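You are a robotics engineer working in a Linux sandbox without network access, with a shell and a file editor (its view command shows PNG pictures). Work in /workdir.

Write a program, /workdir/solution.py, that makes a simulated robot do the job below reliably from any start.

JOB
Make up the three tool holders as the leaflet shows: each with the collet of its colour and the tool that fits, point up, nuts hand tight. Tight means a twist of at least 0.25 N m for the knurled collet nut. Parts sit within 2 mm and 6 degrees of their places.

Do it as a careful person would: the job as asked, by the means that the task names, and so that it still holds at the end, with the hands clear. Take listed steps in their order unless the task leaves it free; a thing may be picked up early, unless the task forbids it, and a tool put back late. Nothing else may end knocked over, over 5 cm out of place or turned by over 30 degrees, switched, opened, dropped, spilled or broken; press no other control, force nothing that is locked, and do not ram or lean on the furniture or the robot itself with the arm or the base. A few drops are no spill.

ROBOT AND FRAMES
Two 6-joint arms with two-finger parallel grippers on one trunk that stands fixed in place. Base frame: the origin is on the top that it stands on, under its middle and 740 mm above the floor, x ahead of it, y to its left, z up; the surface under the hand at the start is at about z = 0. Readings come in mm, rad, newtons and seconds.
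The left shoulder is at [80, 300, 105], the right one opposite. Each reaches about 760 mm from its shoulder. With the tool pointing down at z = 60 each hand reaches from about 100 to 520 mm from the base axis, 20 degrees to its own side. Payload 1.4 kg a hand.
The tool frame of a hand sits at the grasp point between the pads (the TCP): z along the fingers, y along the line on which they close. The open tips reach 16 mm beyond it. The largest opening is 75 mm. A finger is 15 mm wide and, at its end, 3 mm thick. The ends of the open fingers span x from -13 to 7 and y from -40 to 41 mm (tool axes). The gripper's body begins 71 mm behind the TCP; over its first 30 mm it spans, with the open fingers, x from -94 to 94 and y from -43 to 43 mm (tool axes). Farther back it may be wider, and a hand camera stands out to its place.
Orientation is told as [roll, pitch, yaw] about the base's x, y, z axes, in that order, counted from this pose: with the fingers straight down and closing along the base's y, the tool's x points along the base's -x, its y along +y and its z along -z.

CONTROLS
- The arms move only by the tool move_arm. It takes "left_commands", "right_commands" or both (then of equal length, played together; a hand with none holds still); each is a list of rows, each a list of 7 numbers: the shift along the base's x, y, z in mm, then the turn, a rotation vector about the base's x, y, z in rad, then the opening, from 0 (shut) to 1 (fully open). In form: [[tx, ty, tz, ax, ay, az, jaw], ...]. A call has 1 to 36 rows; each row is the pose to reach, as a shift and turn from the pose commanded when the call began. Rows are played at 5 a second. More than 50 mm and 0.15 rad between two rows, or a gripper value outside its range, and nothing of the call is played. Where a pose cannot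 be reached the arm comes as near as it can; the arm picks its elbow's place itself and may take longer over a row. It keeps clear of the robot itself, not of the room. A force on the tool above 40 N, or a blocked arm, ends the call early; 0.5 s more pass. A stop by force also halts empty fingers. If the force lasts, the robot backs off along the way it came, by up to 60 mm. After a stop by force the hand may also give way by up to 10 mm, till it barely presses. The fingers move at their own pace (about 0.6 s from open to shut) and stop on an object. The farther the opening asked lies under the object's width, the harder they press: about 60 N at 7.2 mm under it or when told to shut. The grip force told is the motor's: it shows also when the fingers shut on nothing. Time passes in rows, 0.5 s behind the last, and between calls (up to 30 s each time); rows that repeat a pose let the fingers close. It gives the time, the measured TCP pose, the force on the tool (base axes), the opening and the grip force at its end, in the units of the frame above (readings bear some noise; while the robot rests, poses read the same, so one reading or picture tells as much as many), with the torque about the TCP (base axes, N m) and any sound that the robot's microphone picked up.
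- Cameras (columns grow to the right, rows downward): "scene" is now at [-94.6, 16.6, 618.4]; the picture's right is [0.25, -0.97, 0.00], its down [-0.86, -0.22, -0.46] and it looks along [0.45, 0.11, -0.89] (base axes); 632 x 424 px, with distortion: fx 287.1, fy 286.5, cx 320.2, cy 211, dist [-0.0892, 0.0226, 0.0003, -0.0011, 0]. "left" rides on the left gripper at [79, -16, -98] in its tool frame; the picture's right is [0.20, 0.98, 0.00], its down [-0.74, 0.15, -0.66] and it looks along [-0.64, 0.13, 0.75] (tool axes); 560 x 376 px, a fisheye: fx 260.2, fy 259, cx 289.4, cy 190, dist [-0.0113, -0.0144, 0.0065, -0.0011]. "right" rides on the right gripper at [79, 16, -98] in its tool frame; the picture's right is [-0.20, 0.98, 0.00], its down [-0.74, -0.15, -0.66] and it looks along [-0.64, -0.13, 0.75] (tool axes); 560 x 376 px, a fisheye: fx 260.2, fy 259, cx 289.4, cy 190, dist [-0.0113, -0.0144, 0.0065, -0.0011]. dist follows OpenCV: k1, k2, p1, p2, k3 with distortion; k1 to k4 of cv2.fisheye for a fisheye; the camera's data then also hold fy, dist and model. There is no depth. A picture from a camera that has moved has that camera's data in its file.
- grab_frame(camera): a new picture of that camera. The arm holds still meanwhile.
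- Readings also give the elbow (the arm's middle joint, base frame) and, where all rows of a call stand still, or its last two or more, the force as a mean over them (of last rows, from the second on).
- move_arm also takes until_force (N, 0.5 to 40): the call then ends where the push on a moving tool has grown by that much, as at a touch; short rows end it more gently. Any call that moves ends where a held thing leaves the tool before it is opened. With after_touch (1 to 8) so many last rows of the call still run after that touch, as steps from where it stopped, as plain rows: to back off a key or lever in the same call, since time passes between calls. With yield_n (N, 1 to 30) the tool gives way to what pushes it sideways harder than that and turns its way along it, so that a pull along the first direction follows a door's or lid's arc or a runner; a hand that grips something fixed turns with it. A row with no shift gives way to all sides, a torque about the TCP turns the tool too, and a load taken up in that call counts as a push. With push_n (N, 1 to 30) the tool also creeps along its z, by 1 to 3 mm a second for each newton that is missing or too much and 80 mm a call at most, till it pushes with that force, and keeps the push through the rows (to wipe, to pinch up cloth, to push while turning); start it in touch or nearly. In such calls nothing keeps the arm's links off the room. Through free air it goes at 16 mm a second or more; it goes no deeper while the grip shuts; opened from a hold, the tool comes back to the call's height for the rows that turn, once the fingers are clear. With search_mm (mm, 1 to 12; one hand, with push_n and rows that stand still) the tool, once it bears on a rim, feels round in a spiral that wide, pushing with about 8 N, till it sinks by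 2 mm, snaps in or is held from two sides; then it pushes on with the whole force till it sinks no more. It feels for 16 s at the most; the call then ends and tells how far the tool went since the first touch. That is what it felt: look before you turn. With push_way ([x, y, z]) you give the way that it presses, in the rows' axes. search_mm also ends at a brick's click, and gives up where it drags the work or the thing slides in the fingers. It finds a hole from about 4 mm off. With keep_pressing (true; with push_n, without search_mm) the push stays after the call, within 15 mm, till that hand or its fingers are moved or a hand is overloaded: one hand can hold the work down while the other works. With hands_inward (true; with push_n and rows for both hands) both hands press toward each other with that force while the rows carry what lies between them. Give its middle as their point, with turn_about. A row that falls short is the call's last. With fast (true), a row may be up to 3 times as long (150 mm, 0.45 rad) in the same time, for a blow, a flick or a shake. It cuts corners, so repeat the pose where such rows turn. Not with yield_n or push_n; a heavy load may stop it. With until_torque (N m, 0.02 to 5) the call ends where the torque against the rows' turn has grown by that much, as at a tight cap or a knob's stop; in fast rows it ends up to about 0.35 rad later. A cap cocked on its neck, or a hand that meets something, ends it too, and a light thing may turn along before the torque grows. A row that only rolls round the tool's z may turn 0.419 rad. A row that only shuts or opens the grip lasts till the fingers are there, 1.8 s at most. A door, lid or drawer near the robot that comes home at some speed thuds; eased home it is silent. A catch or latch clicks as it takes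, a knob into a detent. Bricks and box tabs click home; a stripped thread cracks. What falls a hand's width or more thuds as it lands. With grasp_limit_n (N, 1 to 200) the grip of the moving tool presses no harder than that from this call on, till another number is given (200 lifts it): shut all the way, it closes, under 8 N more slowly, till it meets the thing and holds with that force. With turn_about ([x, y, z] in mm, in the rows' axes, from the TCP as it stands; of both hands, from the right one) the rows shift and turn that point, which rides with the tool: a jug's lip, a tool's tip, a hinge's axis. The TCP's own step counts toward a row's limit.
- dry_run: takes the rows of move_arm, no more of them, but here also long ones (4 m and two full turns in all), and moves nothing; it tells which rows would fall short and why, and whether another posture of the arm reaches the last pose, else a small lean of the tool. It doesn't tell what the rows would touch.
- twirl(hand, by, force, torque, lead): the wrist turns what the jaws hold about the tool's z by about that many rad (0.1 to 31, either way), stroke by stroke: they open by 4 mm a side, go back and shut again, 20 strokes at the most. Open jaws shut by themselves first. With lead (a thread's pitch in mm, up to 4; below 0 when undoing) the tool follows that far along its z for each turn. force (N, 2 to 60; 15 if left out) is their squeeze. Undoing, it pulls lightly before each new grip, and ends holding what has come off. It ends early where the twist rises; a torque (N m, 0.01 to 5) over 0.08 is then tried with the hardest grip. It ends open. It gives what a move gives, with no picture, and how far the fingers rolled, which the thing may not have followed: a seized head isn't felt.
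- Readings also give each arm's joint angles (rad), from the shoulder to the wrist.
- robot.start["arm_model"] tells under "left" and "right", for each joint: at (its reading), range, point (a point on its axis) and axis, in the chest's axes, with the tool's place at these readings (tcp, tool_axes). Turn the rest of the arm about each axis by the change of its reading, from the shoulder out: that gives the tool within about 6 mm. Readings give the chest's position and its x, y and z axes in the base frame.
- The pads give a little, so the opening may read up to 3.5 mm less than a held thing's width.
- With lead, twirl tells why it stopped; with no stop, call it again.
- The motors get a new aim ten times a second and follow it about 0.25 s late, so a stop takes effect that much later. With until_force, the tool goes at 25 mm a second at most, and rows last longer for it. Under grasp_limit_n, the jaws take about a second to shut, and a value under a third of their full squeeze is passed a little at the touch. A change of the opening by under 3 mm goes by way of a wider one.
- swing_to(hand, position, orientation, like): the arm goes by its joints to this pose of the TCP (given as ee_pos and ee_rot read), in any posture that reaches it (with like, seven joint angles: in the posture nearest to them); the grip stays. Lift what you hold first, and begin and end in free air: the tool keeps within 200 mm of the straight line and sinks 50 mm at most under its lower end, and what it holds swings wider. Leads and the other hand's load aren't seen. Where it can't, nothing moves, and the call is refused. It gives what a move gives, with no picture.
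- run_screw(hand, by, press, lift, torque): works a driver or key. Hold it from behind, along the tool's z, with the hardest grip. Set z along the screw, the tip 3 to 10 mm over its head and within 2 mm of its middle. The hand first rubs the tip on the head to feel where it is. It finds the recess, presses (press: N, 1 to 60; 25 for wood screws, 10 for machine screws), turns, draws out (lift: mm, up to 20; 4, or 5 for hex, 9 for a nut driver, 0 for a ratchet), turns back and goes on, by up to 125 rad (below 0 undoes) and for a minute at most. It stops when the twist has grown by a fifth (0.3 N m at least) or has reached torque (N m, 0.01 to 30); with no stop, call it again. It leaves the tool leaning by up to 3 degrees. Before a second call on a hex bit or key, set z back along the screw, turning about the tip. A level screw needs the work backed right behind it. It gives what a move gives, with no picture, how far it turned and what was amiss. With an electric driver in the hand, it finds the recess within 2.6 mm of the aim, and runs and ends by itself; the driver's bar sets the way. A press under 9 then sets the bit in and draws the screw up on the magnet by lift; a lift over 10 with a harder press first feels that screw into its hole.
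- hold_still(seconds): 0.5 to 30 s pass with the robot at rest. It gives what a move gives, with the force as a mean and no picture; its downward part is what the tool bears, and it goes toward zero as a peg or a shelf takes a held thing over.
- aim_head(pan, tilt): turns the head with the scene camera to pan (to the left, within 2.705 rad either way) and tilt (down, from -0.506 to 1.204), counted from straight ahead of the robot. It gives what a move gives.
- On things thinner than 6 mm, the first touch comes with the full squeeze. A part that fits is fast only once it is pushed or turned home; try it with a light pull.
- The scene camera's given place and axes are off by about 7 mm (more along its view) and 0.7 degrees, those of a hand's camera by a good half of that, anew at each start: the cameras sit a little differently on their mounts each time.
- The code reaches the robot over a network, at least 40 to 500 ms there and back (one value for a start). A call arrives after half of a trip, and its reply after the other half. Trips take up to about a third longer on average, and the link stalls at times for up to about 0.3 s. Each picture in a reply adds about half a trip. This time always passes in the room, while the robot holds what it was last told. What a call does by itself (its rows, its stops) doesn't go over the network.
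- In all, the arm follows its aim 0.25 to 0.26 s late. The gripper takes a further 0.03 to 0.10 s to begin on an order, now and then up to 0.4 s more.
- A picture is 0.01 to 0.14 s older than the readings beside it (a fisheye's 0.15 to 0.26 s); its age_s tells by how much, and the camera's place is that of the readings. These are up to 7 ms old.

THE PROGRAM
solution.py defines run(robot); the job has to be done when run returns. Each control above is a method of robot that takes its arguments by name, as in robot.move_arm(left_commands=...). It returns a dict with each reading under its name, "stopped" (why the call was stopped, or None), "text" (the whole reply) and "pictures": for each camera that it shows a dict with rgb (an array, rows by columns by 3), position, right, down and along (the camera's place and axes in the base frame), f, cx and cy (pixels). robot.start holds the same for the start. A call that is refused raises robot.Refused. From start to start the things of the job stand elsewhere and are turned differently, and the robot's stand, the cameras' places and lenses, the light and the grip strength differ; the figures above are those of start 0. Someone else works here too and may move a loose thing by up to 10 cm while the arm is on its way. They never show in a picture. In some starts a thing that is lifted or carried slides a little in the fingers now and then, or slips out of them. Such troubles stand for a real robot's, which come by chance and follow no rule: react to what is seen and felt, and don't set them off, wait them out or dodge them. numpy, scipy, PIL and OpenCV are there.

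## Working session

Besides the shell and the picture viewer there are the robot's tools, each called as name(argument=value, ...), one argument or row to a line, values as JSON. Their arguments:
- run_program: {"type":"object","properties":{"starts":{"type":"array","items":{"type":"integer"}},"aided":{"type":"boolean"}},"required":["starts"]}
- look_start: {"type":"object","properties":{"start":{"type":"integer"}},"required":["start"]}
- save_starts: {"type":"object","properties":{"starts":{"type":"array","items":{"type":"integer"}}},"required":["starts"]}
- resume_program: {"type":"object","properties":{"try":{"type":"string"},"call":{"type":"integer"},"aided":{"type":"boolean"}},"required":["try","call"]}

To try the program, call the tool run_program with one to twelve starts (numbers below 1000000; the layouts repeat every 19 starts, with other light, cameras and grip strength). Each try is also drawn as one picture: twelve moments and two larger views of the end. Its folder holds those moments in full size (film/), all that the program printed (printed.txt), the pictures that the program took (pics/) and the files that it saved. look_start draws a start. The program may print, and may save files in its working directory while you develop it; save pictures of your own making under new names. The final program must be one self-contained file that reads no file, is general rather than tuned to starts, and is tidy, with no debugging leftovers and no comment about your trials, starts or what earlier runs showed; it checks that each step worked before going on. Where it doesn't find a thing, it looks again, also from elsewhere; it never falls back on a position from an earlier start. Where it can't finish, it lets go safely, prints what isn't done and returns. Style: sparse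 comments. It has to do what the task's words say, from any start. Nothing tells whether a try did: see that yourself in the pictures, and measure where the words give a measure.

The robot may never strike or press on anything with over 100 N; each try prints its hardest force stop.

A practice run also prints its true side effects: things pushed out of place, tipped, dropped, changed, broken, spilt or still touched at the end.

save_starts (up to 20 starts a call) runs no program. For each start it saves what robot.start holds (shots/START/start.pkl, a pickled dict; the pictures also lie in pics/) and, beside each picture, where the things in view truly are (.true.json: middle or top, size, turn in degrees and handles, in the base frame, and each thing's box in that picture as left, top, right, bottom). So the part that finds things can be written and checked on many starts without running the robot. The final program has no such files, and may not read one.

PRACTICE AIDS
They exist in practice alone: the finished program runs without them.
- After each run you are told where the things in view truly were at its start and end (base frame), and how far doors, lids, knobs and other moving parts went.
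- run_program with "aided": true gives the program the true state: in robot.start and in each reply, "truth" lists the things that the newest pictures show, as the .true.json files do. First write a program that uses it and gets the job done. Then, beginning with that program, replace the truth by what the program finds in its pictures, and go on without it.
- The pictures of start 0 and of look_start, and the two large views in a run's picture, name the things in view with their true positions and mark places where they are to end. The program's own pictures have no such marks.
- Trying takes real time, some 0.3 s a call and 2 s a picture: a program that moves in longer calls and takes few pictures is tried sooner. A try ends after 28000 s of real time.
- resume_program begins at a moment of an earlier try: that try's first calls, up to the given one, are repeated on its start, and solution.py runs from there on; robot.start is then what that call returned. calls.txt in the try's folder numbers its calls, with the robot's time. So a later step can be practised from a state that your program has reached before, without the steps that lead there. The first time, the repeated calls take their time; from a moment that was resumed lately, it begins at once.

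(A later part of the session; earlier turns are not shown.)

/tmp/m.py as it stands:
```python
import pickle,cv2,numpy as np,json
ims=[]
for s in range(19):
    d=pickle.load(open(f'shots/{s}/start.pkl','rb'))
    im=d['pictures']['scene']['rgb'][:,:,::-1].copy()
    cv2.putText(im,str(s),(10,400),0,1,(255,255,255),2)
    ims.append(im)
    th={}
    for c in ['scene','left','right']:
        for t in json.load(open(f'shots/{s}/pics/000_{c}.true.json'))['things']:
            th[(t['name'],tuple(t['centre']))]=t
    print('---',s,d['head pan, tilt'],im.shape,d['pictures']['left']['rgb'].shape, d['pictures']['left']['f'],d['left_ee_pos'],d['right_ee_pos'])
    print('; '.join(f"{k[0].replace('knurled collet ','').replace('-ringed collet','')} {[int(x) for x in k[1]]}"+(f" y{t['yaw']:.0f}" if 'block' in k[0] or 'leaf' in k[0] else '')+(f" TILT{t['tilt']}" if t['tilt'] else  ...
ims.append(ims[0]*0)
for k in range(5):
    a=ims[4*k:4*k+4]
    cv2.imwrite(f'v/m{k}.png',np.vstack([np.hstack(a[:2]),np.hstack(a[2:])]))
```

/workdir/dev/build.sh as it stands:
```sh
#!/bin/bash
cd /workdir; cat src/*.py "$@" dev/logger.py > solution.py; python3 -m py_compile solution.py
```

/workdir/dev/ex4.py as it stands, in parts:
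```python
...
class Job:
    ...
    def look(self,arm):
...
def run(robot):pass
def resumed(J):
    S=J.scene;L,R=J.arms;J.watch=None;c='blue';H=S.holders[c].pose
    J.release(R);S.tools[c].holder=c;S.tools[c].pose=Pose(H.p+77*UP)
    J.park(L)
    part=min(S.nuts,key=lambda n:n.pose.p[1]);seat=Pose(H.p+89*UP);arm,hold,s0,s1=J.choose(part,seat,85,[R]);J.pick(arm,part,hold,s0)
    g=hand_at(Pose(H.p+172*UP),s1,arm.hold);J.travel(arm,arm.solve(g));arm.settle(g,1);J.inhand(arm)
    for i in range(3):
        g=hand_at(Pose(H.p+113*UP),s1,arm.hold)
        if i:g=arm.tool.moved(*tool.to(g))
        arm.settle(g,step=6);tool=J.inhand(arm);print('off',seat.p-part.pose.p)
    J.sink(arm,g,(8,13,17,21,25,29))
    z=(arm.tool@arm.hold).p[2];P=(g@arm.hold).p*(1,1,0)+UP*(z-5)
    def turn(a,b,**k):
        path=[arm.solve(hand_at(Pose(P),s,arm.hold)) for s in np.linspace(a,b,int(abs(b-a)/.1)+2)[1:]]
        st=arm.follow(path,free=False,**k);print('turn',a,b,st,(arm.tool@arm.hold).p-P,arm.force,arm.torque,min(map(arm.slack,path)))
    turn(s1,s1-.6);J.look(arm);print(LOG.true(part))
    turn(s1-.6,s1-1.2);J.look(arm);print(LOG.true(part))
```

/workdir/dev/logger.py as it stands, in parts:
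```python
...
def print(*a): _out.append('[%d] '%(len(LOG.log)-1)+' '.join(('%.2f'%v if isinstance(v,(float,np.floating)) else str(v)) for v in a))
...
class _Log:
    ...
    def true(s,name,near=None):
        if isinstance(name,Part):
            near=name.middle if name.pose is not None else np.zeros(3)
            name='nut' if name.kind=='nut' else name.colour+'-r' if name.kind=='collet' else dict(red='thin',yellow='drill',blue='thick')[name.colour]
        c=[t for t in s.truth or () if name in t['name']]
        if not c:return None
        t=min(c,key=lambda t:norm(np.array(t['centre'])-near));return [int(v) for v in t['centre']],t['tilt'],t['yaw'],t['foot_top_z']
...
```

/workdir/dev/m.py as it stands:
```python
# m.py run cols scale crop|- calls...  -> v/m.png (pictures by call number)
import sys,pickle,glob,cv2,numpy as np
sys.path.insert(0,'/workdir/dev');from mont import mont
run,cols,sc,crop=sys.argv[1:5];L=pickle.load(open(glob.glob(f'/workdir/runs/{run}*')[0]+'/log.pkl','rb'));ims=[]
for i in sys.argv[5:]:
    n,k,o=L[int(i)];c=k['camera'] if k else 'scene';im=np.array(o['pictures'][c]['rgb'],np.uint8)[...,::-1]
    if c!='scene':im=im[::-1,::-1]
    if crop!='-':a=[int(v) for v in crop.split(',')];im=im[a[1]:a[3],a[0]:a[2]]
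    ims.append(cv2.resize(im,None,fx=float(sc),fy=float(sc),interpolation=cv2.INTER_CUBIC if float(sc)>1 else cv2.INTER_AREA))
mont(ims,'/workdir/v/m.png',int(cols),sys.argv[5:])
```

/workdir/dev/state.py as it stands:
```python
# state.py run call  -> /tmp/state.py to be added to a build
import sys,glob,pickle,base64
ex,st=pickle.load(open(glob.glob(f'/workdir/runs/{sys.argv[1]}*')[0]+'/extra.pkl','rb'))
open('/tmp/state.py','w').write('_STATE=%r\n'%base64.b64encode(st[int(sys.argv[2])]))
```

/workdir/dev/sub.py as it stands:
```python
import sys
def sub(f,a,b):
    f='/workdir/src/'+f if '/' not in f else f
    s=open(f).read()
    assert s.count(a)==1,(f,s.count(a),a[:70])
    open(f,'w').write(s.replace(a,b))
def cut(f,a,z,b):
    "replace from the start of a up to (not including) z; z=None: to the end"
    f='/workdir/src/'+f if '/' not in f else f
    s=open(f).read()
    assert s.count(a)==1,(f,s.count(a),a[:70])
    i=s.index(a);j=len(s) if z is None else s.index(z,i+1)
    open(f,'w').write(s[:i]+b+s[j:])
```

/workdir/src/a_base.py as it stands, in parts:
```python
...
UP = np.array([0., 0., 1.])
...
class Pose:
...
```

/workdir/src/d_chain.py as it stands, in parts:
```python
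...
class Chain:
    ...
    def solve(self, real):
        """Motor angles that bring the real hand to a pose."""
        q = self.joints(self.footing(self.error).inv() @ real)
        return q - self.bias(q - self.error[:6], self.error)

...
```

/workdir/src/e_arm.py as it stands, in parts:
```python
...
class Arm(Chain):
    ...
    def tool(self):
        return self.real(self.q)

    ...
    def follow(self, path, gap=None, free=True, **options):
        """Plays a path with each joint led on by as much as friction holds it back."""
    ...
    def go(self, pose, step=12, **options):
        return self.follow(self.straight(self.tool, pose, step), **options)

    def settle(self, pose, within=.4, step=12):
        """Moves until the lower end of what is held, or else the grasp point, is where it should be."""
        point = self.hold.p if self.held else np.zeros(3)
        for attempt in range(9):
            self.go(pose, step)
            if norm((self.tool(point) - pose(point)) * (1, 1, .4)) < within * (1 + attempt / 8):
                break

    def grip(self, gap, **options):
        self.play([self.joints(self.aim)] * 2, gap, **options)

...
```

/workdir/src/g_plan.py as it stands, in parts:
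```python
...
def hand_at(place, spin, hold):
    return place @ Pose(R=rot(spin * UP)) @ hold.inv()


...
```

```bash
cd /workdir && cut -c1-170 runs/009_start8/log.txt | grep -v look
```

```text
[3] released ([310, -200, 119], 0, 17.0, [77.0, 160.0])
[5] left ([310, -200, 119], 0, 17.0, [77.0, 160.0])
[6] plan nut 0.28 right (np.float64(-0.20943951023931956), np.float64(0.4188790204786391), 0.35)
[8] seen [ 441.18 -355.66   12.  ] 0.72 ([444, -359, 11], 0, 10.0, [0.0, 22.0])
[8] off [ 15.55  -5.96 -46.85]
[14] seen [ 439.89 -353.86   13.12] 0.71 ([444, -359, 11], 0, 10.0, [0.0, 22.0])
[14] off [-1.5   2.56  1.47]
[16] gap 41.10 49.90 [ 0.1 -0.9  1.1] [-0.02  0.66 -0.19]
[17]   hand [ 0.61 -0.83  0.03] [-0.42  0.19  0.  ] 0.77 [ 439.56 -355.83   13.34] 
[17]   hand [ 0.68 -0.77  0.01] [-0.23  0.04 -0.  ] 0.76 [ 439.61 -355.82   13.31] ([443, -361, 11], 0, 9.0, [0.0, 22.0])
[18] lifted 41.10 [ 0.   0.3 -2.2]
[19]   hand [ 0.23 -0.09 -0.13] [-0.23  0.13 -0.  ] 0.77 [ 438.36 -355.08   50.09] 
[19]   hand [ 0.16 -0.03 -0.06] [-0.11  0.03 -0.  ] 0.76 [ 438.28 -355.02   50.16] ([442, -362, 48], 1, 9.0, [37.0, 59.0])
[25]   hand [ 0.32 -0.06 -0.09] [-0.09 -0.26  0.  ] 0.72 [ 305.94 -195.23  183.03] 
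[25]   hand [ 0.14  0.02 -0.01] [-0.   -0.06  0.  ] 0.72 [ 305.78 -195.23  183.11] ([311, -201, 183], 0, 45.0, [172.0, 194.0])
[28]   hand [ 0.61 -0.15 -0.62] [-0.12  0.07 -0.  ] 0.69 [ 306.74 -195.42  123.17] 
[28]   hand [ 0.14 -0.06 -0.23] [-0.04  0.03  0.  ] 0.68 [ 306.27 -195.55  123.55] ([310, -201, 124], 0, 45.0, [113.0, 135.0])
[28] off [  0.05   1.35 -23.55]
[31]   hand [ 0.51 -0.1  -0.41] [-0.24  0.09 -0.  ] 0.71 [ 306.67 -195.09  123.25] 
[31]   hand [ 0.21 -0.02 -0.18] [-0.08  0.02  0.  ] 0.71 [ 306.36 -195.17  123.48] ([311, -201, 124], 0, 45.0, [113.0, 135.0])
[31] off [ -0.06   0.99 -23.48]
[34]   hand [ 0.17 -0.06 -0.16] [-0.    0.15  0.  ] 0.72 [ 306.86 -194.37  124.09] 
[34]   hand [ 0.13 -0.04 -0.09] [0.02 0.01 0.  ] 0.71 [ 306.79 -194.39  124.15] ([311, -200, 125], 1, 45.0, [114.0, 136.0])
[34] off [ -0.53   0.16 -24.15]
[35] sink 8 z 105.23 lag [-1.19 -0.41 -0.07] [ 0.4 -0.5 -1. ] 41.10
[36]     ([310, -201, 117], 0, 45.0, [106.0, 128.0])
[37] sink 13 z 100.85 lag [-0.55 -0.21  0.55] [ 1.1 -0.3 -0.2] 41.10
[38]     ([311, -201, 112], 1, 45.0, [101.0, 124.0])
[39] sink 17 z 96.95 lag [-0.56  0.28  0.64] [-0.2 -1.2  1.1] 41.10
[40]     ([310, -200, 108], 1, 45.0, [97.0, 120.0])
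[41] sink 21 z 94.55 lag [-0.54  0.21  2.24] [ 0.  -0.3  4.5] 41.10
[42]     ([310, -200, 106], 0, 44.0, [95.0, 117.0])
[43] sink 25 z 94.49 lag [-0.6   0.64  6.18] [0.7 0.  7.2] 41.00
[44]     ([310, -200, 106], 0, 44.0, [95.0, 117.0])
[45] turn 0.42 -0.18 None [-0.75  0.67  4.93] [ 0.5 -0.4  1.8] [-0.07  0.14  0.1 ] 0.53
[46] ([310, -200, 106], 0, 10.0, [95.0, 117.0])
[47] turn -0.18 -0.78 None [-0.24  0.66  4.53] [-2.9 -2.6 -1.5] [-0.07  0.02  0.07] 0.36
[48] ([310, -200, 106], 0, -25.0, [95.0, 117.0])
[48] wall 87.11 cpu 3.08 {'move_arm': (31, 55), 'grab_frame': (17, 30)}
```

```bash
cd /workdir && tail -2 runs/009_start8/calls.txt; cat > /tmp/e.py <<'E'
exec(open('/workdir/dev/sub.py').read())
f='/workdir/dev/ex4.py'
cut(f,"def resumed(J)",None,'''def resumed(J):
    S=J.scene;L,R=J.arms;J.watch=None;c='blue';H=S.holders[c].pose;arm=R;part=arm.held
    def turn(a,b,z,**k):
        P=H.p+UP*z
        path=[arm.solve(hand_at(Pose(P),s,arm.hold)) for s in np.linspace(a,b,int(abs(b-a)/.12)+2)[1:]]
        st=arm.follow(path,free=False,**k);N=arm.tool@arm.hold;s=np.arctan2(N.R[1,0],N.R[0,0]);print('turn',a,b,s,st,N.p-H.p,arm.force,arm.torque,arm.gap);return st,s
    s=-.78;z=94
    for i in range(14):
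        arm.go(hand_at(Pose(H.p+UP*z),s,arm.hold));arm.grip(54);turn(s,1.3,z);arm.settle(hand_at(Pose(H.p+UP*z),1.3,arm.hold),.8);J.look(arm);print(LOG.true(part));arm.grip(0)
        st,s=turn(1.3,-.8,z-4,until_torque=.6);J.look(arm);print(LOG.true(part));z=max(z-.4,87)
        if st:break
''')
E
python3 /tmp/e.py;python3 dev/state.py 009 47; dev/build.sh dev/ex4.py /tmp/state.py
```

```text
197 258.3 s move_arm
198 258.4 s grab_frame
```

resume_program(
  try="009_start8",
  call=197,
  aided=true,
)

```text
start 8: the program ran to its end; ended at 428 s after 123 calls; force stops 0; side effects: th nut3 is still touched; picture: runs/010_start8/film.png
truly, at the start (base frame, mm): red-ringed collet middle [394.0, 102.0, 17.0], turned -128.0 degrees; yellow-ringed collet middle [182.0, -132.0, 17.0], turned 129.0 degrees; spotting drill middle [164.0, -319.0, 41.0], turned -78.0 degrees; blue-ringed collet middle [379.0, 204.0, 17.0], turned -121.0 degrees; knurled collet nut middle [386.0, 330.0, 11.0], turned 38.0 degrees; knurled collet nut middle [162.0, 141.0, 11.0], turned 52.0 degrees; knurled collet nut middle [444.0, -359.0, 11.0], turned 10.0 degrees; collet block middle [285.0, 190.0, 9.0], turned -90.0 degrees; tool block middle [175.0, -374.0, 13.0], turned -78.0 degrees; magnifying glass middle [670.0, 360.0, 9.0], turned -70.0 degrees; leaflet middle [633.0, -38.0, 133.0], turned -93.0 degrees; calculator middle [670.0, -580.0, 10.0], turned -102.0 degrees
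truly, at the end (base frame, mm): red-ringed collet middle [394.0, 102.0, 17.0], turned -128.0 degrees; thin end mill middle [186.0, -429.0, 37.0], turned -78.0 degrees; yellow-ringed collet middle [310.0, -100.0, 94.0], turned 144.0 degrees; spotting drill middle [162.0, -320.0, 41.0], turned -78.0 degrees; blue-ringed collet middle [310.0, -200.0, 94.0], turned -165.0 degrees; thick end mill middle [310.0, -200.0, 119.0], turned 17.0 degrees; knurled collet nut middle [386.0, 330.0, 11.0], turned 38.0 degrees; knurled collet nut middle [162.0, 141.0, 11.0], turned 52.0 degrees; knurled collet nut middle [310.0, -200.0, 100.0], turned 25.0 degrees; tool block middle [174.0, -375.0, 13.0], turned -78.0 degrees; leaflet middle [633.0, -38.0, 133.0], turned -93.0 degrees; collet block middle [285.0, 190.0, 9.0], turned -90.0 degrees
```

```bash
cd /workdir && cut -c1-270 runs/010_start8/log.txt
```

```text
[3] turn -0.78 1.30 1.30 None [ 0.35  0.3  96.57] [ 0.1  1.2 -1.1] [-0.03  0.   -0.06] 53.40
[9] look right 0.64 395 [ 0.24 -0.24 -0.19] [-0.12  0.02 -0.03]
[9] ([310, -200, 106], 0, -25.0, [95.0, 117.0])
[11] turn 1.30 -0.80 -0.79 None [ 0.85  1.47 93.23] [ 0.7 -0.6  1.4] [-0.01  0.28  0.08] 40.90
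[12] look right 0.65 393 [ 0.07 -0.54  0.04] [0.09 0.12 0.17]
[12] ([310, -200, 105], 0, -147.0, [94.0, 116.0])
[15] turn -0.79 1.30 1.30 None [-1.    0.76 92.79] [-2.1  0.2 -1.9] [-0.02 -0.06 -0.08] 54.60
[19] look right 0.64 387 [-0.26  0.19  0.24] [-0.09  0.08  0.02]
[19] ([310, -200, 105], 0, -147.0, [94.0, 116.0])
[21] turn 1.30 -0.80 -0.79 None [ 0.9   0.53 91.66] [-0.2 -0.8  0.2] [0.06 0.15 0.09] 40.40
[22] look right 0.67 409 [-0.17 -0.13  0.19] [0.11 0.1  0.18]
[22] ([310, -200, 105], 0, 91.0, [94.0, 116.0])
[25] turn -0.79 1.30 1.30 None [-1.26 -0.16 94.98] [-1.9  0.9 -1. ] [-0.09  0.   -0.02] 54.30
[29] look right 0.64 398 [-0.16  0.77 -0.19] [-0.08  0.08  0.12]
[29] ([310, -200, 105], 0, 91.0, [94.0, 116.0])
[31] turn 1.30 -0.80 -0.79 None [ 0.86  1.14 91.55] [-1.6 -2.2  0. ] [0.01 0.11 0.11] 40.10
[32] look right 0.65 397 [-0.4  -0.76 -0.21] [-0.02  0.04  0.33]
[32] ([310, -200, 104], 0, -30.0, [93.0, 115.0])
[35] turn -0.79 1.30 1.30 None [-0.35  0.1  93.99] [-3.6  1.1 -1.4] [-0.04  0.   -0.07] 54.30
[37] look right 0.64 388 [-0.09  0.65  0.43] [-0.18  0.05  0.11]
[37] ([310, -200, 104], 0, -30.0, [93.0, 115.0])
[39] turn 1.30 -0.80 -0.80 None [ 1.08  0.09 91.7 ] [-1.2 -2.  -0.9] [ 0.05 -0.16  0.07] 40.30
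[40] look right 0.68 403 [-0.01 -0.41  0.3 ] [0.12 0.05 0.07]
[40] ([310, -200, 104], 0, -151.0, [93.0, 115.0])
[43] turn -0.80 1.30 1.30 None [-0.44  0.51 94.53] [-1.9 -0.2 -1.2] [-0.01 -0.02 -0.03] 54.20
[47] look right 0.63 385 [-0.11  0.65 -0.07] [-0.01  0.01  0.16]
[47] ([310, -200, 104], 0, -151.0, [93.0, 115.0])
[49] turn 1.30 -0.80 -0.79 None [ 0.03  1.38 92.15] [-1.  -1.3  0.5] [-0.05  0.16  0.09] 40.00
[50] look right 0.67 405 [ 0.08 -0.56  0.3 ] [0.09 0.09 0.1 ]
[50] ([310, -200, 103], 0, 89.0, [92.0, 114.0])
[53] turn -0.79 1.30 1.30 None [-1.91  1.12 92.62] [-1.6  0.2 -1.3] [-0.06  0.01 -0.02] 54.10
[57] look right 0.62 387 [-0.18  0.72 -0.39] [-0.11  0.06  0.17]
[57] ([310, -200, 103], 0, 90.0, [92.0, 114.0])
[59] turn 1.30 -0.80 -0.79 None [ 1.42  0.13 91.86] [-3.2 -3.3  0.2] [ 0.23 -0.26  0.08] 40.40
[60] look right 0.67 412 [ 0.06 -0.19  0.27] [0.09 0.03 0.11]
[60] ([310, -200, 103], 0, -30.0, [92.0, 114.0])
[63] turn -0.79 1.30 1.31 None [-0.59  1.18 90.17] [-1.9  0.6 -1.3] [-0.03 -0.04 -0.04] 53.90
[67] look right 0.63 381 [-0.1  -0.31 -0.19] [-0.13  0.03 -0.14]
[67] ([310, -200, 103], 0, -30.0, [92.0, 114.0])
[69] turn 1.30 -0.80 -0.79 None [ 0.55  1.09 90.33] [-3.3 -0.5 -0.5] [-0.07 -0.07  0.08] 40.10
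[70] look right 0.66 409 [-0.11 -0.25 -0.05] [0.06 0.05 0.25]
[70] ([310, -200, 102], 0, -150.0, [91.0, 113.0])
[73] turn -0.79 1.30 1.30 None [-1.05  0.92 90.99] [-2.1 -1.2 -0.4] [-0.03 -0.04 -0.04] 54.10
[80] look right 0.61 373 [-0.6   0.29 -0.27] [-0.14  0.16  0.  ]
[80] ([310, -200, 102], 0, -151.0, [91.0, 113.0])
[82] turn 1.30 -0.80 -0.79 None [ 0.52  1.1  90.18] [-3.2 -1.6 -0.4] [-0.03 -0.2   0.08] 40.20
[83] look right 0.66 414 [-0.53 -0.39 -0.07] [0.   0.14 0.47]
[83] ([310, -200, 102], 0, 90.0, [91.0, 113.0])
[86] turn -0.79 1.30 1.30 None [-1.99 -0.01 90.62] [-2.6  0.5 -1.3] [-0.04 -0.01 -0.03] 54.20
[88] look right 0.64 391 [-0.1   0.66 -0.25] [-0.03  0.06  0.14]
[88] ([310, -200, 102], 0, 90.0, [91.0, 113.0])
[90] turn 1.30 -0.80 -0.80 None [ 0.99  0.64 89.81] [-3.3 -1.7  0.5] [ 0.15 -0.38  0.07] 40.10
[91] look right 0.67 399 [ 0.31 -0.65  0.11] [0.1  0.05 0.  ]
[91] ([310, -200, 101], 0, -31.0, [90.0, 112.0])
[94] turn -0.80 1.30 1.30 None [-2.97 -0.16 90.77] [-2.9  0.1 -1.1] [-0.05  0.01 -0.05] 54.30
[97] look right 0.61 371 [-0.07  0.35  0.01] [-0.07 -0.01  0.18]
[97] ([310, -200, 101], 0, -31.0, [90.0, 112.0])
[99] turn 1.30 -0.80 -0.79 None [ 0.19  1.33 89.48] [-2.  -0.4  0.5] [-0.19 -0.05  0.09] 40.10
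[100] look right 0.67 420 [-0.18 -0.35  0.25] [0.11 0.04 0.14]
[100] ([310, -200, 101], 0, -151.0, [90.0, 112.0])
[103] turn -0.79 1.30 1.30 None [-1.82  0.09 91.57] [-0.6 -0.2 -0.8] [-0.03 -0.01 -0.04] 54.10
[110] look right 0.61 368 [-0.4   0.57 -0.28] [0.11 0.19 0.19]
[110] ([310, -200, 101], 0, -151.0, [90.0, 112.0])
[112] turn 1.30 -0.80 -0.78 None [-0.19  1.4  89.47] [ 1.3 -0.2  2.4] [-0.31  0.42  0.06] 40.20
[113] look right 0.67 426 [-0.34 -0.02 -0.02] [0.05 0.09 0.16]
[113] ([310, -200, 100], 0, 90.0, [89.0, 111.0])
[116] turn -0.78 1.30 1.29 None [ 1.37 -0.46 89.85] [-0.9 -0.2  0.4] [-0.03  0.01 -0.04] 54.10
[120] look right 0.63 378 [ 0.32 -0.09  0.13] [-0.06 -0.08 -0.16]
[120] ([310, -200, 100], 0, 90.0, [89.0, 111.0])
[122]   > stopped in row 11 (right hand): the torque grew by the amount asked; the commanded pose is now the measured one
[122] turn 1.30 -0.80 0.17 stopped in row 11 (right hand): the torque grew by the amount asked; the commanded pose is now the measured one [-0.29  0.69 90.4 ] [0.4 0.2 0.4] [-0.04  0.08  0.  ] 40.00
[123] look right 0.66 907 [ 0.49  0.29 -0.16] [-0.01 -0.01 -0.06]
[123] ([310, -200, 100], 0, 25.0, [89.0, 111.0])
[123] wall 206.58 cpu 3.16 {'move_arm': (99, 170), 'grab_frame': (24, 34)}
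```

```bash
cd /workdir && python3 dev/m.py 008 3 1.6 150,120,410,376 6 25 37 55 66 78; python3 - <<'E'
import pickle
L=pickle.load(open('/workdir/runs/010_start8/log.pkl','rb'))
print(L[122][2]['text']);print(L[122][2]['stopped']);print(L[122][2].keys())
E
```

```text
t: 427.8
left_ee_pos: [73.3, 540.1, 236.0]
left_ee_rot: [-0.024, -0.614, 1.538]
left_wrist_force: [0.5, 0.5, -0.7]
left_ft_torque: [-0.02, -0.02, -0.01]
left_finger_gap: 74.8
left_gripper_force: 0.1
left_joint angles: [-1.532, -0.422, 0.0, 1.775, 1.175, 1.548, 0.005]
left_elbow: [55.8, 214.9, 344.7]
right_ee_pos: [304.1, -202.9, 106.9]
right_ee_rot: [0.024, -0.309, 0.143]
right_wrist_force: [0.4, 0.2, 0.4]
right_ft_torque: [-0.04, 0.08, 0.0]
right_finger_gap: 40.0
right_gripper_force: 49.9
right_joint angles: [0.37, -0.155, 0.0, 2.033, 0.956, 1.616, 0.216]
right_elbow: [41.7, -308.6, 361.4]
right joints allow a turn about the tool's z of: [1.92, -2.443]
chest position: [0.0, -0.0, 105.1]
chest axes: [[1.0, 0.0, 0.0], [0.0, 1.0, 0.0], [0.0, 0.0, 1.0]]
head pan, tilt: [0.0, 1.0]
stopped in row 11 (right hand): the torque grew by the amount asked; the commanded pose is now the measured one
stopped in row 11 (right hand): the torque grew by the amount asked; the commanded pose is now the measured one
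dict_keys(['stopped', 'text', 't', 'left_ee_pos', 'left_ee_rot', 'left_wrist_force', 'left_ft_torque', 'left_finger_gap', 'left_gripper_force', 'left_joint angles', 'left_elbow', 'right_ee_pos', 'right_ee_rot', 'right_wrist_force', 'right_ft_torque', 'right_finger_gap', 'right_gripper_force', 'right_joint angles', 'right_elbow', "right joints allow a turn about the tool's z of", 'chest position', 'chest axes', 'head pan, tilt', 'stopped in row 11 (right hand)', 'truth', 'pictures'])
```

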